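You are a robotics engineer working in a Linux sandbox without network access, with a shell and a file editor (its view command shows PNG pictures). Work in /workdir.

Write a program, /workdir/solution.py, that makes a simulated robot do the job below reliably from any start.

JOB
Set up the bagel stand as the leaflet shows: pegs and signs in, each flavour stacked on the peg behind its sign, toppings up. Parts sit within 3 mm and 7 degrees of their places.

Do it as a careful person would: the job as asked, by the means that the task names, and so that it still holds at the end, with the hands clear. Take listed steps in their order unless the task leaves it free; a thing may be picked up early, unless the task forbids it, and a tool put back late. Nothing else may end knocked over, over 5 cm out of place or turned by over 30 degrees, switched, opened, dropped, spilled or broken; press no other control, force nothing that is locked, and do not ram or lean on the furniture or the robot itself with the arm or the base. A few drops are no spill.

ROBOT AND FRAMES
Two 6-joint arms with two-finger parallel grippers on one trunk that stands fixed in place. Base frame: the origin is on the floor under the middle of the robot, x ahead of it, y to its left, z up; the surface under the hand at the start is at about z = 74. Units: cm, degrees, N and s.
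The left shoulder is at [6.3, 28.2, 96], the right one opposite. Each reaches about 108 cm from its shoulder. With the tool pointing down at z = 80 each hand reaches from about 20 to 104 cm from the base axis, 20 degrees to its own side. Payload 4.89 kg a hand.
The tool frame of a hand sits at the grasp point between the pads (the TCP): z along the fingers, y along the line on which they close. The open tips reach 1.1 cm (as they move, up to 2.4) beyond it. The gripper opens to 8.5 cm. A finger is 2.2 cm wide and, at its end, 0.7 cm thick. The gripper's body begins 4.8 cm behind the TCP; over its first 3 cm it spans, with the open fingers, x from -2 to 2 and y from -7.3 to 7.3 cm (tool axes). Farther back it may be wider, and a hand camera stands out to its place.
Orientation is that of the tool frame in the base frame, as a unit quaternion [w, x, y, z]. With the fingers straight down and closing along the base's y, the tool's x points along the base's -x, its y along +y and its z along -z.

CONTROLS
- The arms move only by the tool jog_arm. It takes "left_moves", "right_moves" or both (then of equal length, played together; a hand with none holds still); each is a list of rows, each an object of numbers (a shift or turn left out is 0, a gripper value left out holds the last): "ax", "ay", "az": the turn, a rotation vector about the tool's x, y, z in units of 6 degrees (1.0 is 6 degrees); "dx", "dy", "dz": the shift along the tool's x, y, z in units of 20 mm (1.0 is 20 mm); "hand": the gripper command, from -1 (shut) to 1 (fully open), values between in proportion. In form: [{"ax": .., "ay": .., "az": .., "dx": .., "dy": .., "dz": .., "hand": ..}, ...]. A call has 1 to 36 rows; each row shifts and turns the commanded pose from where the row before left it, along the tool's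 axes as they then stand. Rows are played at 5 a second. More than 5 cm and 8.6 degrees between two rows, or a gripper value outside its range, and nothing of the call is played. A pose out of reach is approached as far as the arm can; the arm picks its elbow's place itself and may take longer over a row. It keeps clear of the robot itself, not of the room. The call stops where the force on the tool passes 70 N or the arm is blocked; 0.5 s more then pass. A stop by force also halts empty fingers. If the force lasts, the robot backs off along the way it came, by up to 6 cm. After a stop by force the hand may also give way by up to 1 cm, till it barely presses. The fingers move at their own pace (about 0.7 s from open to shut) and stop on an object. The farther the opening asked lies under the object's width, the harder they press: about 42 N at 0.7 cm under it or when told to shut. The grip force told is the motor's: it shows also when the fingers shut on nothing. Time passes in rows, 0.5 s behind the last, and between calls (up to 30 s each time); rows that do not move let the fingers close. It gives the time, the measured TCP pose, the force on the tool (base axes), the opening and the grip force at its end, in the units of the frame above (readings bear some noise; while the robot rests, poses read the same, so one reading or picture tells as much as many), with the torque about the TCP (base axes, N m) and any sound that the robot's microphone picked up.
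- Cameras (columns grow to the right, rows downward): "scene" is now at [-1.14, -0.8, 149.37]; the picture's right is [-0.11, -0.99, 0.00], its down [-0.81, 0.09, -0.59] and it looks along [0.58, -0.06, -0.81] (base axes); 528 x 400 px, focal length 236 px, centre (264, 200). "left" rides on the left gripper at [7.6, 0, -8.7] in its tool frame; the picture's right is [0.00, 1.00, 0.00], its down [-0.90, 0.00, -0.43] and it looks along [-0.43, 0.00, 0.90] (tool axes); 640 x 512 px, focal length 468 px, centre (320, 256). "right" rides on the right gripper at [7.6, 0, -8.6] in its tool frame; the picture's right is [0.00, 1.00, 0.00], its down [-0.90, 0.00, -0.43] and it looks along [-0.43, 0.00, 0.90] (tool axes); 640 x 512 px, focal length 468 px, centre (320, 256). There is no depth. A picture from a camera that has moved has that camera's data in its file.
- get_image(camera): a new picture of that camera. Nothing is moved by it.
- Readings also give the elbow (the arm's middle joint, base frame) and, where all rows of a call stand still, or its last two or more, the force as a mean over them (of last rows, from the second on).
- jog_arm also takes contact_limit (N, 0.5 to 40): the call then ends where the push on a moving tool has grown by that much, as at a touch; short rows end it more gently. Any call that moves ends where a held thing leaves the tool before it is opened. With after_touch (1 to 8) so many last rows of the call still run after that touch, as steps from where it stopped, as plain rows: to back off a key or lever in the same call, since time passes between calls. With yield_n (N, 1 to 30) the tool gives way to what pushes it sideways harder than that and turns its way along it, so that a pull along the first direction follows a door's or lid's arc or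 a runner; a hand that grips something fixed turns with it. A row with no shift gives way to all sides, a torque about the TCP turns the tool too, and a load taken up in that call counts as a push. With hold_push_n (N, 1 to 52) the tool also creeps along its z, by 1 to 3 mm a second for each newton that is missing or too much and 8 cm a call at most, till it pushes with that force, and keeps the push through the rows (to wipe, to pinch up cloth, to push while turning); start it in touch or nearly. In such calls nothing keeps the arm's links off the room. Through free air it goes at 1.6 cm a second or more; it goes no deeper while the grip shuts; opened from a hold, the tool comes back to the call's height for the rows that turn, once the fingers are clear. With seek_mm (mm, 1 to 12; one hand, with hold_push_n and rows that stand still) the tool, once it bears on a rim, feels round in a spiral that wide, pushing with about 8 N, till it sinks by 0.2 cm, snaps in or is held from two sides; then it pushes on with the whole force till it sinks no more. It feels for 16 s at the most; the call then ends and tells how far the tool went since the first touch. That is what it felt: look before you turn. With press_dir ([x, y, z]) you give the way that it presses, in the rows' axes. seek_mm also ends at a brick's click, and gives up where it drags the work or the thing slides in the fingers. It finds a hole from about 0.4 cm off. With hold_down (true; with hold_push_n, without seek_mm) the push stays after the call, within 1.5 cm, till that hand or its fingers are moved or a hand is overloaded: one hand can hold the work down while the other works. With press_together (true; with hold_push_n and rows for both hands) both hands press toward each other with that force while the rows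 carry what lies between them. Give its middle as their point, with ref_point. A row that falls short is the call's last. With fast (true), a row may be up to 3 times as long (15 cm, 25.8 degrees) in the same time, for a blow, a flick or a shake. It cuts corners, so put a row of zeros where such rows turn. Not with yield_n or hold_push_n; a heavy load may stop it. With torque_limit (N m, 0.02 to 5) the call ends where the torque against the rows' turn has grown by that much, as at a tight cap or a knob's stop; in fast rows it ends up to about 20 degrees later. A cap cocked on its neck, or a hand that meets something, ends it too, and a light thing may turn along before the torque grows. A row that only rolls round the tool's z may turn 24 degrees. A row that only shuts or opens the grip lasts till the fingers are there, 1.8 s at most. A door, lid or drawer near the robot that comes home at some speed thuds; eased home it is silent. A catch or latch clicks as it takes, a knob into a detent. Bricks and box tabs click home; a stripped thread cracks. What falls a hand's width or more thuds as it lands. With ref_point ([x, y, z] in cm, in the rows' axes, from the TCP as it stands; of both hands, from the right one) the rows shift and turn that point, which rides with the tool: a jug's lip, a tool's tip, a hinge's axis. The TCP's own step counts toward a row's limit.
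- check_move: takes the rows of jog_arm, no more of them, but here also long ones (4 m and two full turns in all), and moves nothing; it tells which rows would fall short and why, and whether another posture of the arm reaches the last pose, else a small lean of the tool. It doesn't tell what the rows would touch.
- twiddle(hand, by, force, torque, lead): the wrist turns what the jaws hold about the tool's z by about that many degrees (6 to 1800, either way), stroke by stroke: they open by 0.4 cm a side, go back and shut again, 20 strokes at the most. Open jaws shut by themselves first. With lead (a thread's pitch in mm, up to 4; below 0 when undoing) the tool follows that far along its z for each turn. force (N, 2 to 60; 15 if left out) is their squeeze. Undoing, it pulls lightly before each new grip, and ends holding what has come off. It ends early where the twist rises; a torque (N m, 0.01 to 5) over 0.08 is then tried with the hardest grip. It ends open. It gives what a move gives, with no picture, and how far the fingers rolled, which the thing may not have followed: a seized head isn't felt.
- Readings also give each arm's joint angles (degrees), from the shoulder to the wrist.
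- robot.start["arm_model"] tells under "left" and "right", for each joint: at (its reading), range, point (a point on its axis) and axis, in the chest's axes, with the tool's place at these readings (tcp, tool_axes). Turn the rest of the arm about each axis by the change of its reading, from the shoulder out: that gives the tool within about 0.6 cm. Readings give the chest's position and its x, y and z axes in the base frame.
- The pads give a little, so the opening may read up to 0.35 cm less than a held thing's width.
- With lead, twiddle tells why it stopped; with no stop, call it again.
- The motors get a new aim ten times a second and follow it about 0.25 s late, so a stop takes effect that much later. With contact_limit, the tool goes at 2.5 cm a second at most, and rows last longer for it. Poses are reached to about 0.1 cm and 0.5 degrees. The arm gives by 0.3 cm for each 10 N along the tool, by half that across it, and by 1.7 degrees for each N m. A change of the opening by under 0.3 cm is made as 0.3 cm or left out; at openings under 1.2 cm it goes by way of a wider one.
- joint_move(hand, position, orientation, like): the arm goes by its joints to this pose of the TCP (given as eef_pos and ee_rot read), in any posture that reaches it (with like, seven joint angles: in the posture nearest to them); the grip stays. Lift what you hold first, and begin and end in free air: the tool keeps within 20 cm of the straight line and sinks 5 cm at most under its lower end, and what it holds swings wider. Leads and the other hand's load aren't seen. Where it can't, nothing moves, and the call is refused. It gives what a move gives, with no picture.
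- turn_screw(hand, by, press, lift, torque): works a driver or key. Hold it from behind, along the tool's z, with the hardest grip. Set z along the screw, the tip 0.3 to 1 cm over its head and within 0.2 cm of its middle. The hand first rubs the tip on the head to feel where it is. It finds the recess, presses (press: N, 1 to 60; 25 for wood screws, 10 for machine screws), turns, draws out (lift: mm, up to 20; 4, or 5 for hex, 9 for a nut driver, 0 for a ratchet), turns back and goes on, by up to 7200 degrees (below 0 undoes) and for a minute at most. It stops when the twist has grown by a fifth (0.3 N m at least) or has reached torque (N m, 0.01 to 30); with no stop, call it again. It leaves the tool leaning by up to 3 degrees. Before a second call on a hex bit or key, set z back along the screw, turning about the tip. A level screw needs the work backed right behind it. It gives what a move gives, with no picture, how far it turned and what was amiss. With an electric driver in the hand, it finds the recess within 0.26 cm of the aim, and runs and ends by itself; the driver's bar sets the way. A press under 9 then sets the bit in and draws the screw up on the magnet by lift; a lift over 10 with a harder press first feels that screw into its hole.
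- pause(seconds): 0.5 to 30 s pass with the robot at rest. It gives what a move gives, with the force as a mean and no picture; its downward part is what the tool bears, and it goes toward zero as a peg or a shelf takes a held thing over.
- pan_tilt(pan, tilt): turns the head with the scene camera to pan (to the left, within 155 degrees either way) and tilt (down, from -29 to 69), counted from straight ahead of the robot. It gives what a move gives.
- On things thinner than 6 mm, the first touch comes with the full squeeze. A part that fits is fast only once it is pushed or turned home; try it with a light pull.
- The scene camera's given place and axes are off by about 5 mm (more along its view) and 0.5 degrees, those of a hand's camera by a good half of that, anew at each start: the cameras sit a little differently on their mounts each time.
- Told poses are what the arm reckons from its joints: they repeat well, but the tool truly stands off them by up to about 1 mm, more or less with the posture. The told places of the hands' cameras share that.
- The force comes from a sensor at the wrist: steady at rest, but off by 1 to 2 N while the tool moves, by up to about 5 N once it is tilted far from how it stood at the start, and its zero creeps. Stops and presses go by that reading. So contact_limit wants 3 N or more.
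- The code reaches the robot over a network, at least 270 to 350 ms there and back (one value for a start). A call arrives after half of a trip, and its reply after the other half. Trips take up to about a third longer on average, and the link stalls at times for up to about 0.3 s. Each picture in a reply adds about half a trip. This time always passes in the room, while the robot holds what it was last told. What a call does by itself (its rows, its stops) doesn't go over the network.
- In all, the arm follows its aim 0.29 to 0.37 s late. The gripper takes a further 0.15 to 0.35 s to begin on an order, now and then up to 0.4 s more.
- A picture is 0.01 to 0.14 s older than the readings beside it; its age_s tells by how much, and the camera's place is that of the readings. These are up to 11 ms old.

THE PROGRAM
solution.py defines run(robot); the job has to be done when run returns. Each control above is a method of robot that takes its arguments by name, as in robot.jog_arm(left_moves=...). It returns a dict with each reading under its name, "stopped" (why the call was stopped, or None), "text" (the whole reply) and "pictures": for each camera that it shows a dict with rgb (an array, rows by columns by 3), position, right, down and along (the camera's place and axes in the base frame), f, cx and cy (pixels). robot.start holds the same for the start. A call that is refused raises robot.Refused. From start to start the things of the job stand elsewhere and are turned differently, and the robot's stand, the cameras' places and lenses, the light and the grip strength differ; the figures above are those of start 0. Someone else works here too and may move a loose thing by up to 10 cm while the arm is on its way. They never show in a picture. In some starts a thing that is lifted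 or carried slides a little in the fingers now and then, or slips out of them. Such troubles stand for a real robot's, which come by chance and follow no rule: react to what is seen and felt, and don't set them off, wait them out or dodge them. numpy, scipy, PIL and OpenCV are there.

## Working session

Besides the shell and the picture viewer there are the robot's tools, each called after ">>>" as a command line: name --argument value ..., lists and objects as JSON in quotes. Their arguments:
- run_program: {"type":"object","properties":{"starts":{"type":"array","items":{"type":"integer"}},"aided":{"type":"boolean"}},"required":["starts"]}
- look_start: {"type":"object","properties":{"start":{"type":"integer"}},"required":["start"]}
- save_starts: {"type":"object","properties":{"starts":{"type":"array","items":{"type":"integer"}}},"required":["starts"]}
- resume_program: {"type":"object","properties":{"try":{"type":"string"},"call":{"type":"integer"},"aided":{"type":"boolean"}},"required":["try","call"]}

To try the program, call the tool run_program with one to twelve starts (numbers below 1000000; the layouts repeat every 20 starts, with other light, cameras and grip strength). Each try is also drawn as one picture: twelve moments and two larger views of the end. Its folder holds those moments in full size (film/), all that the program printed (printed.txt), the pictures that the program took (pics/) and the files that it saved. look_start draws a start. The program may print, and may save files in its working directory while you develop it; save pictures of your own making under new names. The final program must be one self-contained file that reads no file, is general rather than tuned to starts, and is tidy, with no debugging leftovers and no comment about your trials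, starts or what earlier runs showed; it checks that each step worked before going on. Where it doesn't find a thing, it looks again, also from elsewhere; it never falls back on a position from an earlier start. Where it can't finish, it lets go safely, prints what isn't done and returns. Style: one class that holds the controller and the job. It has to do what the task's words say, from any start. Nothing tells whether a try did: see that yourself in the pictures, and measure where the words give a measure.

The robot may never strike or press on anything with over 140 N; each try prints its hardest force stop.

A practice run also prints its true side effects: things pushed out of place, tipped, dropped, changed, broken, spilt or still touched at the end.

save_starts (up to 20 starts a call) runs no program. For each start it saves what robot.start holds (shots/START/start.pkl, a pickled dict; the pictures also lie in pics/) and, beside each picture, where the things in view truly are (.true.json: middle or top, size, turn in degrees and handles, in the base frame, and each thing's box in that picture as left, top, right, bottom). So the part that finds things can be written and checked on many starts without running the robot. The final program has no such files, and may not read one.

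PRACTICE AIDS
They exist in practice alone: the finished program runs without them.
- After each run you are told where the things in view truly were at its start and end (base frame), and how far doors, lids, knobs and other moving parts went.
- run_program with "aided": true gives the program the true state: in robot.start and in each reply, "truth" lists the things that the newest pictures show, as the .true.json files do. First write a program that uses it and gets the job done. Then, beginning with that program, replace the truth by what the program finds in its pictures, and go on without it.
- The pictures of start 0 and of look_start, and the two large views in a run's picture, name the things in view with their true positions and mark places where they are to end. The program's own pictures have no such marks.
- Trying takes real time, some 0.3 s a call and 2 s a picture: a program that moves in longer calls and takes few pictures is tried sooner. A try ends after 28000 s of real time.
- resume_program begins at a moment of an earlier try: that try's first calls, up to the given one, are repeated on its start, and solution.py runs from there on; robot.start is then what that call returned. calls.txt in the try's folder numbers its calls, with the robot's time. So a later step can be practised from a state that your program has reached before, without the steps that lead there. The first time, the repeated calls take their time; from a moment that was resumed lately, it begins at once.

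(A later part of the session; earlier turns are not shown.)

```bash
cd /workdir; cat src/c_vision.py
```

```text
    # ------------------------------------------------------------------ seeing

    @staticmethod
    def contour(form, size):
        """Samples of the lines that can make up a form's silhouette.

        Each has a point, a tangent, an outward direction, the radius of the tube round the line
        and the least cosine between the outward direction and the silhouette's normal.
        """
        samples = []

        def circle(centre, radius, count, outward, tube, cosine):
            for angle in (np.arange(count) + 0.5) * 2 * np.pi / count:
                spoke = np.array([np.cos(angle), np.sin(angle), 0.0])
                samples.append((centre + radius * spoke, np.cross(Z, spoke),
                                outward[0] * spoke + outward[1] * Z, tube, cosine))

        def line(centre, tangent, length, count, outward, tube, cosine):
            for share in (np.arange(count) + 0.5) / count - 0.5:
                samples.append((centre + share * length * tangent, tangent, outward, tube, cosine))

        half = np.sqrt(0.5)
        if form == 'bagel':
            circle(0 * Z, 1.6, 32, (1, 0), 1.24, 0.0)
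            circle(0 * Z, 1.8, 10, (-1, 0), 0.97, 0.0)
        elif form == 'stacked':
            circle(0 * Z, 1.6, 40, (0.82, 0.57), 1.24, 0.66)
        elif form == 'peg':
            for side in (-1, 1):
                line(0 * Z, Z, size[2] - 0.4, 14, side * X, size[0] / 2, 0.0)
                circle(side * size[2] / 2 * Z, size[0] / 2, 10, (half, side * half), 0.0, half)
        elif form == 'marks':
            for column in (-1, 0, 1):
                socket, slot = (np.array([column * PITCH, y, BASE_TOP]) for y in (SOCKET_Y, SLOT_Y))
                circle(socket, 0.95, 20, (-1, 0), 0.0, 0.0)
                for side in (-1, 1):
                    line(slot + side * 0.24 * Y, X, 5.2, 9, -side * Y, 0.0, 0.0)
                    line(slot + side * 2.88 * X, Y, 0.2, 2, -side * X, 0.0, 0.0)
        else:
            for axis, first, second in itertools.product(range(3), (-1, 1), (-1, 1)):
                outward = np.roll([0, first, second], axis)
                count = int(np.clip(size[axis] * 1.5, 1, max(10, size[axis] / 2)))
                if form != 'sheet' or outward[2] <= 0:
                    line(outward * size / 2, np.eye(3)[axis], 0.92 * size[axis], count, outward * half, 0.0, half)
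        return [np.array(column, np.float32) for column in zip(*samples)]

    @staticmethod
    def silhouette(contour, pose, eye):
        """Points and outward normals of a contour seen from `eye`, and which of them are on the
        silhouette. The pose may hold many positions and rotations at once."""
        points, tangents, outward, tube, cosine = contour
        position, back = np.float32(pose[0])[..., None, :], np.float32(pose[1]).swapaxes(-1, -2)
        normals = np.cross(tangents, points - (np.float32(eye) - position) @ np.float32(pose[1]))
        normals /= np.sqrt(np.einsum('...i,...i', normals, normals))[..., None] + 1e-6
        facing = np.einsum('...i,...i', normals, outward)
        normals *= np.sign(facing)[..., None]
        return (points + tube[:, None] * normals) @ back + position, normals @ back, np.abs(facing) >= cosine

    def look(self, hand):
        """Takes a picture with a hand's camera."""
        picture = self.robot.get_image(camera=hand)['pictures'][hand]
        logs = np.log(cv2.GaussianBlur(np.float32(picture['rgb']), (0, 0), 0.8) + 6)
        view = Record(hand=hand, colours=logs @ OPPONENT.T, focal=picture['f'],
                      centre=np.array([picture['cx'], picture['cy']]) - 0.5,
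                      told=(np.array(picture['position']),
                            np.transpose([picture[axis] for axis in ('right', 'down', 'along')])))
        self.mount(view)
        view.fingers = np.zeros(logs.shape[:2], np.uint8)
        position, rotation = self.pose(hand)
        opening = self.reply[hand + '_grip_width']
        tip = self.tip(opening)
        finger = ((1.2, -0.1, 0.9, tip + 0.1), (1.2, -0.1, 1.7, tip - 2.2), (1.2, -0.1, 1.9, tip - 3.8))
        knuckle = ((1.4, 0.0, 2.4, tip - 3.6), (2.0, -1.2, 3.4, tip - 6.0), (2.0, -opening / 2, 3.4, -5.0))
        for side, piece in itertools.product((-1, 1), (finger, knuckle)):
            corners = [(face * x, side * (opening / 2 + y), z)
                       for x, inner, outer, z in piece for face in (-1, 1) for y in (inner, outer)]
            self.cover(view, view.fingers, position + corners @ rotation.T)
        return view

    def mount(self, view):
        """Sets a view's camera pose from the told one and the arm's calibration."""
        arm = self.arms[view.hand]
        eye, view.axes = self.chain(view.told, (arm.camera_shift, arm.camera_turn))
        view.eye = eye + arm.offset

    @staticmethod
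    def project(view, points):
        local = (points - np.float32(view.eye)) @ np.float32(view.axes)
        return np.float32(local[..., :2] / np.maximum(local[..., 2:], 0.5) * view.focal + view.centre)

    def sample(self, view, image, points):
        """Values of an image at points in space; NaN outside of the picture."""
        pixels = self.project(view, points)
        values = cv2.remap(image, pixels.reshape(-1, pixels.shape[-2], 2), None, cv2.INTER_LINEAR,
                           borderValue=(np.nan,) * 3)
        return values.reshape(pixels.shape[:-1] + image.shape[2:])

    def cover(self, view, mask, points):
        cv2.fillConvexPoly(mask, cv2.convexHull(np.int32(np.round(self.project(view, points)))), 1)

    @staticmethod
    def deviation(colours, kind, spread):
        """How far colours lie from a kind's own, which pales where the picture is very bright."""
        warmth, pinkness, lightness = KINDS[kind][2]
        fade = np.float32(np.interp(colours[..., 2], [4.7, 5.15, 5.5], [1.0, 0.87, 0.5]))
        clipped = np.clip(1 - (colours[..., 2] - 5.44) * 8, 0.5, 1) if warmth > 0.3 else 1
        misses = (colours[..., 0] / clipped - warmth * fade, colours[..., 1] / clipped - pinkness * np.sqrt(fade),
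                  colours[..., 2] - lightness)
        return np.sqrt(sum((miss / scale) ** 2 for miss, scale in zip(misses, spread)))

    def outline(self, view, things):
        """Mask of the pixels that some things may take up."""
        mask = np.zeros_like(view.fingers)
        for thing in things:
            points, normals, on = self.silhouette(self.contours[thing.kind], thing.pose, view.eye)
            self.cover(view, mask, (points + 0.25 * normals)[on])
        return mask

    def relief(self, view, rack):
        """How unlike a fallen peg each pixel of the rack is. Both are of the same wood: the peg
        shows only by being paler than the shadows beside it."""
        paleness, top = view.colours[..., 2] - view.colours[..., 0], np.zeros_like(view.fingers)
        corners = np.array([(x, y, 1) for x in (-1, 1) for y in (-1, 1)]) * rack.size / 2
        self.cover(view, top, rack.pose[0] + corners @ rack.pose[1].T)
        width, relief = 0.5 * view.focal / np.linalg.norm(rack.pose[0] - view.eye), np.zeros_like(paleness)
        for face in (top, self.outline(view, [rack]) > top):
            total, weight = (cv2.GaussianBlur(np.float32(face) * values, (0, 0), width) for values in (paleness, 1))
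            relief += face * (3 + 12 * (total / (weight + 1e-6) - paleness))
        return relief

    def unlikeness(self, view, kind, hidden=()):
        """How far each pixel is from a kind's colour; NaN on the fingers and on hidden things."""
        colours = view.colours - np.float32(self.arms[view.hand].white)
        distance = np.minimum(self.deviation(colours, kind, KINDS[kind][3]), 8)
        for rack in [thing for thing in hidden if thing.kind == 'rack' and KINDS[kind][0] == 'peg']:
            distance = np.maximum(distance, self.relief(view, rack))
            hidden = [thing for thing in hidden if thing is not rack]
        distance[(view.fingers | self.outline(view, hidden)) > 0] = np.nan
        return distance

    def rate(self, contour, pose, views, maps, margin, least=0.45):
        """Share of the silhouette that has the right colour inside and another one outside.
        It is marked down where less than the share `least` is in view."""
        total = seen = possible = 0
        for view, distance in zip(views, maps):
            points, normals, on = self.silhouette(contour, pose, view.eye)
            inner, outer = (self.sample(view, distance, points + side * normals) for side in (-margin, margin))
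            match = np.clip((outer - inner) / 1.2, 0, 1) * np.clip((3.4 - inner) / 1.4, 0, 1)
            visible = on & np.isfinite(match)
            total += np.where(visible, match, 0).sum(-1)
            seen += visible.sum(-1)
            possible += on.sum(-1)
        return total / np.maximum(seen, least * possible + 1e-6)

    def edges(self, contour, pose, view, distance, reach):
        """Looks across the silhouette for edges. Gives the points, their normals, how far out
        the edge lies from each, and the width of a pixel there."""
        points, normals, on = self.silhouette(contour, pose, view.eye)
        pixel = float(np.linalg.norm(pose[0] - view.eye)) / view.focal
        reach = np.clip(reach / pixel, 3, 30)
        steps = np.arange(-reach - 2.5, reach + 3, 0.5)
        across = points[:, None] + normals[:, None] * (steps * pixel)[:, None]
        profiles = self.sample(view, distance, across)
        slope = np.nan_to_num(gaussian_filter1d(profiles, 2.2, axis=1, order=1, truncate=2.3)) * 2
        inside = np.nan_to_num(np.roll(profiles, 5, axis=1), nan=8)
        strength = slope * np.clip((4.2 - inside) / 2, 0, 1) * np.exp(-0.5 * (steps / reach) ** 2)
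        row, best = np.arange(len(points)), strength[:, 5:-5].argmax(1) + 5
        for _ in range(2):
            best = np.clip(best + slope[row[:, None], best[:, None] + [-1, 0, 1]].argmax(1) - 1, 1, len(steps) - 2)
        before, peak, after = (slope[row, best + shift] for shift in (-1, 0, 1))
        found = on & (peak > 0.2) & (before > 0) & (after > 0) & (inside[row, best] < 4.2)
        fine = np.clip(0.5 * (before - after) / np.minimum(before - 2 * peak + after, -1e-6), -1, 1)
        return points[found], normals[found], ((steps[best] + 0.5 * fine) * pixel)[found], pixel

    @staticmethod
    def solve(slopes, misses, noise, prior, state):
        """Robust least-squares step for a state that has a zero-mean prior."""
        step = np.zeros(len(state))
        for widen in (4, 2, 1, 1):
            weight = 0.25 / (noise ** 2 + ((misses - slopes @ step) / widen) ** 2) / widen ** 2
            weight /= 1 + ((misses - slopes @ step) / (3 * widen * noise)) ** 2
            step = np.linalg.solve(slopes.T * weight @ slopes + np.diag(prior ** -2),
                                   slopes.T * weight @ misses - state * prior ** -2)
        return step

    def fit(self, contour, pose, views, maps, freedom, reach=0.7, frame=np.eye(3)):
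        """Moves a pose till its silhouette lies on the edges in the views. `freedom` is how far it
        is expected to shift along and turn about each axis of `frame`."""
        state, fitted = np.zeros(6), pose
        for share in (1, 0.7, 0.45, 0.25, 0.15):
            slopes, misses, noise = [], [], []
            for view, distance in zip(views, maps):
                points, normals, miss, pixel = self.edges(contour, fitted, view, distance, reach * share)
                lever = np.radians(np.cross(points - fitted[0], normals))
                slopes.append(np.hstack([normals @ frame, lever @ frame]))
                misses.append(miss)
                noise.append(np.full(len(miss), 0.6 * pixel + 0.02 + 0.1 * reach * share))
            state += self.solve(np.vstack(slopes), np.hstack(misses), np.hstack(noise),
                                np.maximum(freedom, 1e-3), state)
            fitted = pose[0] + frame @ state[:3], self.turn(frame @ state[3:]) @ pose[1]
        return fitted

    def guesses(self, kind, view, distance, count, tumbled):
        """Random resting poses of a kind that put it on pixels of its colour."""
        rows, columns = np.nonzero(distance < 1.8)
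        chosen = self.random.integers(len(rows), size=count)
        rays = np.c_[(np.c_[columns[chosen], rows[chosen]] - view.centre) / view.focal, np.ones(count)] @ view.axes.T
        rotations = self.turn(self.random.uniform(0, 360, (count, 1)) * Z)
        level = np.full(count, TABLE + (0.4 if KINDS[kind][0] == 'bagel' and not tumbled else 0.0))
        if tumbled:
            leans = self.random.normal(0, 25, (count, 3)) * (self.random.random((count, 1)) < 0.4)
            sides = Rotation.create_group('O').as_matrix()[self.random.integers(24, size=count)]
            rotations = rotations @ self.turn(leans) @ sides
            level += self.random.choice([0.0, 0.0, 0.0, 0.5, 1.5, 2.6, 2.6], count)
        size = np.array(KINDS[kind][1])
        spots = np.einsum('nij,nj->ni', rotations, self.random.uniform(-0.45, 0.45, (count, 3)) * size)
        heights = level + np.abs(rotations[:, 2]) @ size / 2 + spots[:, 2]
        return view.eye + rays * ((heights - view.eye[2]) / rays[:, 2])[:, None] - spots, rotations

    def detect(self, kind, views, hidden=(), tumbled=False, near=None):
        """Finds things of a kind, standing as they should or `tumbled` anyhow, in the whole
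        picture or `near` a point. Gives pairs of rating and pose, the best first."""
        contour, maps = self.contours[kind], [self.unlikeness(view, kind, hidden) for view in views]
        margin = {'peg': 0.4, 'sign': 0.4, 'bagel': 0.5}.get(KINDS[kind][0], 1.0)
        seeds = [self.guesses(kind, view, distance, (8000 if tumbled else 2500) // len(views), tumbled)
                 for view, distance in zip(views, maps) if np.count_nonzero(distance < 1.8) > 20]
        if not seeds:
            return []
        positions, rotations = (np.concatenate(part) for part in zip(*seeds))
        if near is not None:
            close = np.linalg.norm((positions - near)[:, :2], axis=1) < 8
            positions, rotations = positions[close], rotations[close]
        if not len(positions):
            return []

        def rate(pose, margin):
            return self.rate(contour, pose, views, maps, margin) * (self.vacant(kind, pose[0]) if tumbled else 1)

        order = np.argsort(-rate((positions, rotations), margin))
        cells = np.c_[positions[order] // 2.5, np.abs(rotations[order, 2]).argmax(1)]
        kept = order[np.sort(np.unique(cells, axis=0, return_index=True)[1])[:36]]
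        positions, rotations = positions[kept], rotations[kept]
        free = np.array([1, 1, tumbled, tumbled, tumbled, 1])
        freedom = free * np.repeat([1.3 * margin, 12.0], 3)
        for scale in np.geomspace(1.3, 0.2, 10):
            steps = self.random.normal(size=(len(positions), 36, 6)) * freedom * scale
            steps[:, 0] = 0
            turns = self.turn(steps[..., 3:].reshape(-1, 3)).reshape(len(positions), -1, 3, 3)
            tried = positions[:, None] + steps[..., :3], turns @ rotations[:, None]
            ratings = rate(tried, margin * (0.5 + 0.5 * scale))
            best = np.arange(len(positions)), ratings.argmax(1)
            positions, rotations, ratings = tried[0][best], tried[1][best], ratings[best]
        found = []
        for index in np.argsort(-ratings)[:12 if tumbled else 36]:
            pose = positions[index], rotations[index]
            if ratings[index] > 0.25 and (tumbled or all(np.linalg.norm(pose[0] - p[0]) > 3 for _, p in found)):
                pose = self.fit(contour, pose, views, maps, freedom, margin)
                found.append((float(rate(pose, max(0.2, margin * 0.6))), pose))
        return sorted(found, key=lambda pair: -pair[0])

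    def calibrate(self, hand, views, base):
        """Fits a hand camera's place on its mount, together with the base's pose, to views of the
        base's sockets and slots. The first arm fixes the base; the second is shifted to agree."""
        arm, state = self.arms[hand], np.zeros(10)
        prior = np.array([0.4, 0.4, 0.6, 0.4, 0.4, 0.4, 2.0, 2.0, 0.5, 4.0])
        maps = [self.unlikeness(view, 'base') for view in views]
        pose = base.pose
        for reach in (1.0, 0.8, 0.6, 0.4, 0.25, 0.15, 0.1, 0.1):
            slopes, misses, noise = [], [], []
            for view, distance in zip(views, maps):
                points, normals, miss, pixel = self.edges(self.marks, pose, view, distance, reach)
                swing = np.radians(np.cross(points - view.eye, normals))
                lever = np.radians(np.cross(points - pose[0], normals))
                slopes.append(np.hstack([-normals @ view.axes, -swing @ view.axes, normals, lever[:, 2:]]))
                misses.append(miss)
                noise.append(np.full(len(miss), 0.5 * pixel + 0.15 * reach))
            state += self.solve(np.vstack(slopes), np.hstack(misses), np.hstack(noise), prior, state)
            arm.camera_shift, arm.camera_turn = state[:3].copy(), self.turn(state[3:6])
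            pose = base.pose[0] + state[6:9], self.turn(state[9] * Z) @ base.pose[1]
            for view in views:
                self.mount(view)
        rating = self.rate(self.marks, pose, views, maps, 0.15)
        spots = pose[0] + np.mgrid[-11:12:2, -2.5:0.5, BASE_TOP:2].reshape(3, -1).T @ pose[1].T
        arm.white = np.nanmedian([self.sample(view, view.colours, spots) for view in views], (0, 1)) * [1, 1, 0]
        return rating, pose
```

```bash
cd /workdir; cat src/d_find.py
```

```text
    # ------------------------------------------------------------------ finding things

    def view(self, hand, target, distance, swing, lean):
        """Looks at a point from a distance, leaning from the vertical and swung round from the
        arm's own direction; from farther off, or more upright, where that is not free."""
        arm = self.arms[hand]
        if arm.load is None:
            self.use(hand)
        balls = self.body(8.5, arm.load)
        for share, more in itertools.product((1.0, 0.6, 0.2), (0, 3, 6, 10)):
            rotation = self.tool(self.bearing(hand, target) + swing * max(share, 0.5), 25.5 - lean * share)
            position = target - rotation @ (np.array([7.6, 0, -8.7]) + (distance + more) * np.array([-0.43, 0, 0.9]))
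            poses = position[None], rotation[None]
            if (position[2] > 90 and self.clearance(hand, poses, balls, self.things)[0] > 2
                    and 24 < self.wrist(hand, poses)[1][0] < 80):
                self.travel(hand, (position, rotation), opening=None if arm.load else 8.5)
                break
        return self.look(hand)

    def overview(self, x, y, swing=0.0):
        """A picture from high above a place on the table."""
        target = np.array([x, y, TABLE + 1])
        hand = self.hand_for(target)
        return self.view(hand, target, 56, swing - self.bearing(hand, target), 15)

    def overviews(self):
        """Pictures of the whole table, one after the other, from ever more places."""
        for x, swing in ((56, 0), (42, 35), (68, -35)):
            for y in (28, 0, -28):
                yield self.overview(x, y, swing)

    def in_front(self, thing, view):
        """The parts that may hide some of a thing."""
        parts = self.parts(thing) + [arm.load for arm in self.arms.values() if arm.load and arm.load is not thing]
        if thing.form not in HANDLING:
            return parts
        limit = np.linalg.norm(thing.pose[0] - view.eye) - 1
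        parts = [part for part in parts if np.linalg.norm(part.pose[0] - view.eye) < limit
                 and np.linalg.norm((part.pose[0] - thing.pose[0])[:2]) > 1.5]
        return parts + (self.loose('rack') if thing.form == 'peg' and abs(thing.pose[1][2, 2]) < 0.9 else [])

    def bare(self, thing):
        """A thing's contour without what is sunk in a hole or covered by a stack."""
        contour = self.contours[thing.kind]
        if thing.form == 'bagel' and thing.support:
            return self.stacked
        if thing.form in ('peg', 'sign') and thing.pose[1][2, 2] ** 2 > 0.8:
            points = thing.pose[0] + contour[0] @ thing.pose[1].T
            free = np.all([self.distance(box, points) > 0.2 for box in self.things if box.form == 'box'], 0)
            return [column[free] for column in contour] if free.any() else contour
        return contour

    def match(self, thing, views, freedom, frame=np.eye(3), contour=None, least=0.45):
        """Fits a thing to views, near the pose that it is thought to have. Gives rating and pose."""
        if contour is None:
            contour = self.bare(thing)
        maps = [self.unlikeness(view, thing.kind, self.in_front(thing, view)) for view in views]
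        margin = 0.2 if thing.form in HANDLING or contour is self.marks else 0.5
        position, rotation = thing.pose

        def fitted(start):
            pose = self.fit(contour, (start, rotation), views, maps, np.array(freedom), frame=frame)
            return float(self.rate(contour, pose, views, maps, margin, least)), pose

        # A peg's long sides fit almost as well a little nearer or farther off: it gets one start only.
        first = fitted(position)
        if first[0] > 0.85 or thing.form == 'peg':
            return first
        places = position + self.random.normal(size=(150, 3)) * freedom[:3] @ frame.T
        second = fitted(places[self.rate(contour, (places, rotation), views, maps, 1.5 * margin, least).argmax()])
        return second if second[0] > first[0] + 0.15 else first

    def shown(self, part, view):
        """Share of a part's silhouette that nothing keeps from being seen."""
        points, _, on = self.silhouette(self.contours[part.kind], part.pose, view.eye)
        distance = self.unlikeness(view, part.kind, self.in_front(part, view))
        return np.isfinite(self.sample(view, distance, points))[on].mean()

    def surface(self, part, view):
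        """Colours on a grid over the side of a bagel or sign that faces the camera."""
        axis = 2 if part.form == 'bagel' else 1
        side = np.sign((view.eye - part.pose[0]) @ part.pose[1][:, axis])
        if part.form == 'bagel':
            radius, angle = np.mgrid[1.3:2.3:0.05, 0:2 * np.pi:0.025]
            points = radius * np.cos(angle), radius * np.sin(angle), side * np.sqrt(1 - (radius - 1.8) ** 2)
        else:
            z, x = np.mgrid[-1.9:1.95:0.05, -2.2:2.25:0.05]
            points = x, np.full(x.shape, 0.2 * side), z
        colours = np.float32(view.colours - self.arms[view.hand].white)
        colours[np.isnan(self.unlikeness(view, part.kind, self.in_front(part, view)))] = np.nan
        return self.sample(view, colours, part.pose[0] + np.stack(points, -1) @ part.pose[1].T), side

    def facing(self, part, views):
        """The view that shows a bagel's or sign's face best."""
        normal = part.pose[1][:, 2 if part.form == 'bagel' else 1]
        return max(views, key=lambda view: abs((view.eye - part.pose[0]) @ normal)
                   / np.linalg.norm(view.eye - part.pose[0]) * np.isfinite(self.surface(part, view)[0]).mean())

    def looks_right(self, part, views):
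        """Whether a part is more like its own kind than like any other, in length or in colour."""
        rivals = [kind for kind in KINDS if KINDS[kind][0] == part.form]
        if part.form == 'peg':
            pegs = [self.thing(kind, self.chain(part.pose, (shift * Z, np.eye(3))))
                    for kind in rivals if kind != part.kind for shift in (-1, 1)]
            ratings = [self.match(peg, views, (0.1, 0.1, 0.1, 1, 1, 1))[0] * self.rests(peg) for peg in [part] + pegs]
            return ratings[0] > max(ratings) - 0.03
        colours = self.surface(part, self.facing(part, views))[0]
        colours = colours[len(colours) // 2 if part.support and part.form == 'sign' else 0:].reshape(-1, 3)
        colours = colours[np.isfinite(colours[:, 0])]
        if len(colours) < 100:
            return False
        colour = np.median(colours, 0)
        return part.kind == min(rivals, key=lambda kind: self.deviation(colour, kind, (0.15, 0.03, 0.5)))

    @staticmethod
    def speckle(colours):
        """Fine detail of the lightness along the rows of a grid of colours."""
        lightness = colours[..., 2]
        return np.abs(gaussian_filter1d(lightness, 0.8, axis=1) - gaussian_filter1d(lightness, 3, axis=1))

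    def find_top(self, part, views):
        """Turns a part's frame so that z points to a bagel's toppings or to a sign's lettered half."""
        view = self.facing(part, views)
        colours, side = self.surface(part, view)
        detail = np.nan_to_num(self.speckle(colours))
        if part.form == 'bagel':
            plain = np.interp(np.linalg.norm(view.eye - part.pose[0]), [14, 28], [0.05, 0.03])
            wrong = (np.percentile(detail, 93) > plain) != (side > 0)
        else:
            wrong = detail[:len(detail) // 2].sum() > detail[len(detail) // 2:].sum()
        if wrong:
            part.pose = part.pose[0], part.pose[1] @ self.turn(180 * Y)

    def level(self, part, views):
        """Takes a part to rest squarely on the surface under it, if it looks much as if it did."""
        position, rotation = part.pose
        axis = np.abs(rotation[2]).argmax()
        if part.form == 'peg' and axis != 2:
            up = Z - rotation[:, 2] * rotation[2, 2]
        else:
            up = rotation[:, axis] * np.sign(rotation[2, axis])
        correction = Rotation.align_vectors([Z], [up])[0]
        square = self.thing(part.kind, (position.copy(), correction.as_matrix() @ rotation))
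        square.pose[0][2] = self.floor(position) + self.extent(part, square.pose[1][2])
        limit = 12 if part.form == 'bagel' else 6
        if np.degrees(correction.magnitude()) < limit and abs(square.pose[0][2] - position[2]) < 0.35:
            part.pose = self.match(square, views, (0.3, 0.3, 0, 0, 0, 2))[1]

    def note_bagels(self, view):
        """Brings the list of the loose bagels up to date with a picture."""
        for bagel in self.parts():
            if bagel.form == 'bagel' and not bagel.placed:
                if self.shown(bagel, view) > 0.9 and self.match(bagel, [view], (0.4, 0.4, 0, 0, 0, 0))[0] < 0.45:
                    self.things = self.others(bagel)
        for _, flavour, count in COLUMNS:
            kind = flavour + ' bagel'
            if sum(thing.kind == kind for thing in self.things) >= count:
                continue
            for rating, pose in self.detect(kind, [view], self.parts()):
                bagel = self.thing(kind, pose)
                free = all(self.distance(thing, pose[0]) > 1.8 for thing in self.things if thing.form != 'tray')
                if rating > 0.75 and free and self.looks_right(bagel, [view]):
                    bagel.pose[0][2] = self.floor(pose[0]) + bagel.size[2] / 2
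                    self.things.append(bagel)

    def find_base(self, view):
        """The base's pose, if the picture shows its outline, sockets and slots."""
        for _, (position, rotation) in self.detect('base', [view], self.parts())[:3]:
            turns = [self.thing('base', (position, self.turn(yaw * Z) @ rotation)) for yaw in (0, 180)]
            rating, pose = max((self.match(base, [view], (1, 1, 0, 0, 0, 3), contour=self.marks) for base in turns),
                               key=lambda pair: pair[0])
            if rating > 0.5:
                return pose
        return None

    def note_fixtures(self, views):
        """Finds the rack, the trays and the leaflet; what is seated in the rack moves with it."""
        for kind, count, least in (('rack', 1, 0.7), ('tray', 2, 0.62), ('leaflet', 1, 0.6)):
            known = self.loose(kind)
            hidden = [self.base] + (self.loose('tray') if kind == 'leaflet' else [])
            found = [pair for view in views for pair in self.detect(kind, [view], hidden)[:3]
                     if pair[0] > least and (kind != 'leaflet' or abs(pair[1][1][0, 1]) > 0.7)]
            kept = []
            for _, (position, rotation) in sorted(found, key=lambda pair: -pair[0]):
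                if len(kept) < count and all(np.linalg.norm(position - other) > 22 for other in kept):
                    kept.append(position)
                    if rotation[0, 1] < 0:
                        rotation = self.turn(180 * Z) @ rotation
                    fixture = self.thing(kind, (position, rotation))
                    if kind == 'leaflet':
                        fixture.size = np.array([42.0, 14.0, 32.0])
                        fixture.pose = self.chain(fixture.pose, (np.array([0, 6.0, 14.0]), np.eye(3)))
                    same = [thing for thing in known if np.linalg.norm(thing.pose[0] - fixture.pose[0]) < 14]
                    if same and kind != 'leaflet' and np.linalg.norm(same[0].pose[0] - position) > 1.5:
                        self.shift(same[0], fixture.pose)
                    elif not same and len(known) < count:
                        self.things.append(fixture)

    def note_rack(self, rack):
        """Looks which pegs and signs stand in the rack."""
        self.things = [thing for thing in self.things if thing.support is not rack]
        hand = self.hand_for(rack.pose[0])
        square = self.angles(rack.pose[1])[2] + 90 - self.bearing(hand, rack.pose[0])
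        views = [self.view(hand, rack.pose[0] + 3 * Z, 33, square + swing, lean) for swing, lean in ((0, 28), (25, 40))]
        rack.pose = self.match(rack, views, (1, 1, 0, 0, 0, 3))[1]
        for (form, y), column in itertools.product((('sign', RACK_SIGN_Y), ('peg', RACK_PEG_Y)), (-1, 0, 1)):
            options = []
            for kind in (kind for kind in KINDS if KINDS[kind][0] == form):
                place = np.array([column * RACK_PITCH, y, RACK_FLOOR + KINDS[kind][1][2] / 2])
                part = self.thing(kind, self.chain(rack.pose, (place, np.eye(3))))
                part.support = rack
                rating, part.pose = self.match(part, views, (0.4, 0.4, 0, 0, 0, 1))
                if rating > 0.4 and self.looks_right(part, views):
                    options.append((rating, part))
            if options:
                self.things.append(max(options, key=lambda pair: pair[0])[1])

    def survey(self):
        """Finds everything on the table and calibrates both hand cameras on the base."""
        views, pose = [], None
        for view in self.overviews():
            views.append(view)
            pose = pose or self.find_base(view)
            if pose and len(views) >= 3:
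                break
        else:
            raise RuntimeError('the base was not found')
        self.base = self.thing('base', pose)
        self.things.append(self.base)
        self.note_fixtures(views)
        for hand in ('right', 'left'):
            self.calibrate_arm(hand, fixes_base=hand == 'right')
        for view in views:
            self.mount(view)
        self.things = [self.base]
        self.note_fixtures(views)
        for view in views:
            self.note_bagels(view)
        for rack in self.loose('rack'):
            self.note_rack(rack)

    def calibrate_arm(self, hand, fixes_base):
        arm = self.arms[hand]
        for _ in range(3):
            target = self.base.pose[0] + BASE_TOP * Z
            views = [self.view(hand, target, *place)
                     for place in ((38, 0, 5), (27, -70, 25), (27, 0, 42), (27, 70, 25), (25, 0, 0))]
            rating, pose = self.calibrate(hand, views, self.base)
            if rating > 0.8 and fixes_base:
                arm.offset = (TABLE + BASE_TOP - pose[0][2]) * Z
                self.base.pose = pose[0] + arm.offset, pose[1]
            elif rating > 0.8:
                arm.offset = self.base.pose[0] - pose[0]
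            if rating > 0.8 and np.linalg.norm(arm.offset[:2]) < 0.5:
                arm.aim = self.pose(hand)
                return
            arm.offset, arm.camera_shift, arm.camera_turn = np.zeros(3), np.zeros(3), np.eye(3)
            self.refind_base(hand)
        raise RuntimeError('the %s camera could not be calibrated' % hand)

    def refind_base(self, hand):
        for place in ((40, 0, 15), (45, 60, 25), (52, -60, 15)):
            pose = self.find_base(self.view(hand, self.base.pose[0], *place))
            if pose:
                return self.shift(self.base, pose)
        raise RuntimeError('the base was not found again')

    def check_base(self, view):
        """Follows the base in a picture taken over it; false if it is no longer there."""
        rating, pose = self.match(self.base, [view], (0.2, 0.2, 0, 0, 0, 0.7), contour=self.marks, least=0.2)
        if rating > 0.65:
            self.shift(self.base, pose)
            return True
        return self.match(self.base, [view], (0.1, 0.1, 0, 0, 0, 0.3), least=0.1)[0] > 0.5

    def inspect(self, kind, position):
        """Looks closely, from four sides, for a part in any pose near a place."""
        hand = self.hand_for(position)
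        views = [self.view(hand, position, 28, *place) for place in ((-80, 35), (0, 32), (0, 3), (80, 35))]
        for rack in self.loose('rack'):
            rating, pose = self.match(rack, views, (1, 1, 0, 0, 0, 3))
            if rating > 0.7:
                self.shift(rack, pose)
        hidden = self.parts() + (self.loose('rack') if KINDS[kind][0] == 'peg' else [])
        for rating, pose in self.detect(kind, views, hidden, True, position)[:3]:
            part = self.thing(kind, pose)
            for _ in range(2):
                part.pose = self.match(part, views, (0.5, 0.5, 0.5, 20, 20, 20))[1]
            if rating > 0.6 and self.rests(part) and self.looks_right(part, views):
                self.level(part, views)
                if part.form != 'peg':
                    self.find_top(part, views)
                self.things.insert(0, part)
                return part
        return None

    def search(self, kind, near):
        """Looks for a part that is not where it was: first round `near`, then all over the table."""
        first = (self.view(self.hand_for(near), np.r_[near[:2], TABLE + 2], 42, *place)
                 for place in ((0, 8), (70, 30)) if near is not None)
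        tried = []
        for view in itertools.chain(first, self.overviews()):
            self.note_fixtures([view])
            hidden = self.parts() + self.loose('rack')
            for rating, (position, _) in self.detect(kind, [view], hidden, True):
                if rating > 0.6 and all(np.linalg.norm((position - other)[:2]) > 5 for other in tried):
                    tried.append(position)
                    part = self.inspect(kind, position)
                    if part:
                        return part
        return self.inspect(kind, np.r_[near[:2], TABLE + 2]) if near is not None else None
```

```bash
cd /workdir; cat src/e_plan.py
```

```text
    # ------------------------------------------------------------------ planning

    def grasps(self, part):
        """Ways to take a part: pairs of tool pose and the part's width between the pads."""
        position, rotation = part.pose
        if part.form == 'sign':
            pinches = [(rotation @ self.turn(spin * Z), 1.4, part.size[0]) for spin in (0, 180)]
            pinches += [(rotation @ self.turn(spin * Y), 0.0, part.size[2]) for spin in (90, -90)]
        else:
            level = np.degrees(np.arctan2(-rotation[2, 0], rotation[2, 1])) if abs(rotation[2, 2]) < 0.999 else 0
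            ends, along = ((0, 180), part.size[2] / 2 - 1.8) if part.form == 'peg' else ((0,), 0.0)
            pinches = [(rotation @ self.turn((level + spin) * Z) @ self.turn(end * X), along, part.size[0])
                       for spin in range(0, 360, 5 * len(ends) + 5) for end in ends]
        handling = HANDLING[part.form]
        bottom = position[2] - self.extent(part, rotation[2])
        pitches = self.turn(np.arange(0, 360, 12 if part.form == 'bagel' else 15)[:, None] * X) @ -np.array([Y, X, Z])
        for frame, along, width in pinches:
            point = position + along * frame[:, 2]
            room = point[2] - bottom - handling.gap
            for tool in frame @ pitches:
                slant, steep = abs(tool[2, 0]), -tool[2, 2]
                if steep > 0.45 and abs(tool[2, 1]) < 0.6:
                    # A slanted finger has only its lower corner beside a flat part.
                    side = 1.1 if slant < 0.1 else min(1.1, room / (steep + slant))
                    depth = min(handling.depth, (room - side * slant) / steep)
                    touch = np.array([(side - 1.1) * np.sign(tool[2, 0]), 0, self.tip(width) - depth])
                    yield (point - tool @ touch, tool), width

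    def effort(self, hand, poses, opening, things):
        """How awkward each of some tool poses is; infinite where it is blocked or out of reach."""
        positions, rotations = (np.array(column) for column in zip(*poses))
        balls = self.body(opening)
        tight = self.clearance(hand, (positions, rotations), balls, things)
        roomy = np.min([self.clearance(hand, (positions - back * rotations[..., 2] + 0.45 * Z, rotations), balls, things)
                        for back in (0, 1.5, 3, 5.5)], 0)
        _, stretch, roll = self.wrist(hand, (positions, rotations))
        lean = np.degrees(np.arccos(np.clip(-rotations[:, 2, 2], -1, 1)))
        cost = (12 * np.maximum(0.6 - roomy, 0) + (roll / 130) ** 2 + lean / 35 + 3 * np.maximum(-rotations[:, 2, 0], 0)
                + 0.01 * stretch + 0.4 * np.maximum(stretch - 75, 0) + 0.2 * np.maximum(32 - stretch, 0))
        return np.where((tight > -0.15) & (roomy > 0.05) & (stretch < 80.5) & (roll < 168) & (lean < 64), cost, np.inf)

    def seat_pose(self, seat, turn=np.eye(3)):
        return self.chain(self.base.pose, (seat.position, turn))

    def seatings(self, part, hold, seat):
        """Ways to put a held part into its seat: pairs of cost and tool pose. A bagel that would
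        have to be dropped the last bit of its way costs more, for it may bounce off centre."""
        turns = self.turn(np.arange(0, 360, 180 if part.form == 'sign' else 10)[:, None] * Z)
        if part.form == 'peg':
            turns = turns @ self.turn(180 * (hold[0] @ hold[1][:, 2] > 0) * X)
        tools = [self.tool_at(seat, turn, hold) for turn in turns]
        drop = self.chain(tools[0], hold)[0][2] - self.seat_pose(seat)[0][2]
        return [(12 * min(drop, 1) + 4 * (part.form == 'sign' and index), tool) for index, tool in enumerate(tools)]

    def tool_at(self, seat, turn, hold):
        """Where the tool lets go of a part: at its seat or, if a peg would meet the palm, higher."""
        tool = self.chain(self.seat_pose(seat, turn), self.invert(hold))
        if seat.peg_top is None or tool[1][2, 2] > -0.9:
            return tool
        return self.raised(tool, max(0.0, self.base.pose[0][2] + seat.peg_top - 4.45 - tool[0][2]))

    def free_spot(self, part):
        """A clear place on the table near a part, among the other things."""
        fixtures = [thing for thing in self.things if thing.form in ('box', 'tray')]
        corners = np.vstack([thing.pose[0] + self.contours[thing.kind][0] @ thing.pose[1].T for thing in fixtures])
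        low, high = corners.min(0) + 4, corners.max(0) - 4
        spots = np.mgrid[max(low[0], 32):min(high[0], 72):1.5, low[1]:high[1]:1.5, TABLE + 0.5:TABLE + 1]
        spots = spots.reshape(3, -1).T
        room = np.min([self.distance(thing, spots) for thing in self.others(part)], 0)
        merit = np.minimum(room, 10) - 0.06 * np.linalg.norm(spots - part.pose[0], axis=1)
        return spots[(merit + self.random.normal(0, 0.3, len(spots))).argmax()]

    def restings(self, part, hold, spot, opening):
        """Ways to lay a held part down at a spot: pairs of cost and tool pose. A bagel is let go so
        that it tips over toppings up, if the hand can turn it that far."""
        pitches = np.arange(-55, 56, 5)
        ups = np.array([(self.tool(0, pitch) @ hold[1])[2] for pitch in pitches])
        if part.form == 'bagel':
            costs = np.where(ups[:, 2] > 0.3, 3 * (1 - ups[:, 2]), 12 + 5 * ups[:, 2])
        else:
            costs = 10 * (np.abs(ups[:, 2]) if part.form == 'peg' else np.hypot(ups[:, 0], ups[:, 2]))
        options = []
        for yaw in range(0, 360, 30):
            rotation = self.tool(yaw, pitches[costs.argmin()])
            position = spot - rotation @ hold[0]
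            position[2] = TABLE + 0.15 + max(self.extent(part, rotation[2] @ hold[1]) - rotation[2] @ hold[0],
                                             self.overhang(rotation, opening))
            options.append((costs.min(), (position, rotation)))
        return options

    def plans(self, part, seat):
        """Ways to bring a part to its seat or, with no seat, to a free spot; the easiest first."""
        others, plans = self.others(part), []
        grasps = list(self.grasps(part))
        spot = None if seat else self.free_spot(part)
        for hand, width in itertools.product(SIDES, sorted({width for _, width in grasps})):
            picks = [tool for tool, across in grasps if across == width]
            opening = width + HANDLING[part.form].spare
            endings = {}
            for pick, cost in zip(picks, self.effort(hand, picks, opening, others)):
                if not np.isfinite(cost):
                    continue
                hold = self.chain(self.invert(pick), part.pose)
                axes = hold[1] if part.form == 'sign' else hold[1][:, 2]
                style = tuple(np.round(np.r_[hold[0], axes.ravel()], 2))
                if style not in endings:
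                    extras, goals = zip(*(self.seatings(part, hold, seat) if seat
                                          else self.restings(part, hold, spot, opening)))
                    endings[style] = (goals, self.effort(hand, goals, opening, others) + extras,
                                      np.array([self.split(hand, goal)[6] for goal in goals]))
                goals, costs, yaws = endings[style]
                tries = sum(np.linalg.norm(pick[0] - old[0]) < 2 and np.trace(pick[1].T @ old[1]) > 2.8
                            for old in self.picks)
                costs = (costs + cost + np.abs(yaws - self.split(hand, pick)[6]) / 300
                         + 0.5 * self.arms[hand].parked + 1.5 * tries)
                goal = goals[costs.argmin()]
                if np.isfinite(costs.min()):
                    plans.append(Record(cost=costs.min(), part=part, seat=seat, hand=hand, width=width,
                                        opening=opening, hold=hold, pick=pick, goal=goal,
                                        turn=self.base.pose[1].T @ goal[1] @ hold[1]))
        return sorted(plans, key=lambda plan: plan.cost)

    def choose(self, parts, seat):
        """The easiest plan that an arm can carry out with the first part that has one. A part that
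        is awkward to take goes aside first."""
        for part, target in itertools.product(parts, (seat, None)):
            for plan in self.plans(part, target)[:14]:
                self.use(plan.hand)
                above = self.backed(plan.pick, 8)
                if self.reachable(plan.hand, [above, plan.pick, above, self.raised(plan.goal, 8), plan.goal]):
                    self.picks.append(plan.pick)
                    return plan
        return None

    def shoves(self, part):
        """Ways for shut finger tips to push a part along and off what it lies against: pairs of
        hand and tool poses, the easiest first. A peg is pushed by one of its ends."""
        (middle, rotation), others, options = part.pose, self.others(part), []
        axis = rotation[:, np.abs(rotation[2, :2]).argmin() if part.form == 'sign' else 2]
        headings = np.degrees(np.arctan2(axis[1], axis[0])) + np.arange(0, 360, 180 if part.form == 'peg' else 30)
        level = middle[2] - self.extent(part, rotation[2]) + (0.15 if part.form == 'sign' else 0.3)
        outline = middle + self.contours[part.kind][0] @ rotation.T
        for heading, side in itertools.product(headings, (-1, 1)):
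            ahead, aside, _ = self.turn(heading * Z).T
            rear = middle - self.extent(part, ahead @ rotation) * ahead
            tips = rear + np.array([(-2.0, 0.75), (0.0, 0.75), (3.0, 1.9)]) @ [ahead, side * aside]
            room = np.min([self.distance(thing, outline + tips[2] - tips[0]) for thing in others], 0)
            crowding = np.maximum(1.5 - room, 0).mean()
            for hand, spin, pitch in itertools.product(SIDES, range(0, 360, 90), (-25, 0, 25)):
                tool = self.tool(heading + spin, pitch)
                places = tips - self.tip(0) * tool[:, 2]
                places[:, 2] = level + self.overhang(tool, 0.0)
                way = [(place, tool) for place in places]
                cost = self.effort(hand, way, 0.0, others).mean() + 4 * crowding + self.random.uniform(0, 0.5)
                if np.isfinite(cost):
                    options.append((cost, hand, way))
        return [option[1:] for option in sorted(options, key=lambda option: option[0])]

    def detour(self, part, seat):
        """Corners that keep a carried part from passing over the other pegs and their stacks."""
        x, y, _ = self.chain(self.invert(self.base.pose), part.pose)[0]
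        goal = seat.position[0]
        if part.form != 'sign':
            corners = [(goal, SOCKET_Y + 7 * np.sign(y - SOCKET_Y))]
        elif y < SLOT_Y + 1:
            corners = []
        else:
            end = 18 * np.sign(x + goal if y > 8 else x)
            corners = [(end, 9)] * bool(y > 8) + [(end, -9), (goal, -9)]
        return [self.chain(self.base.pose, (np.array([*corner, 0]), np.eye(3)))[0][:2] for corner in corners]
```

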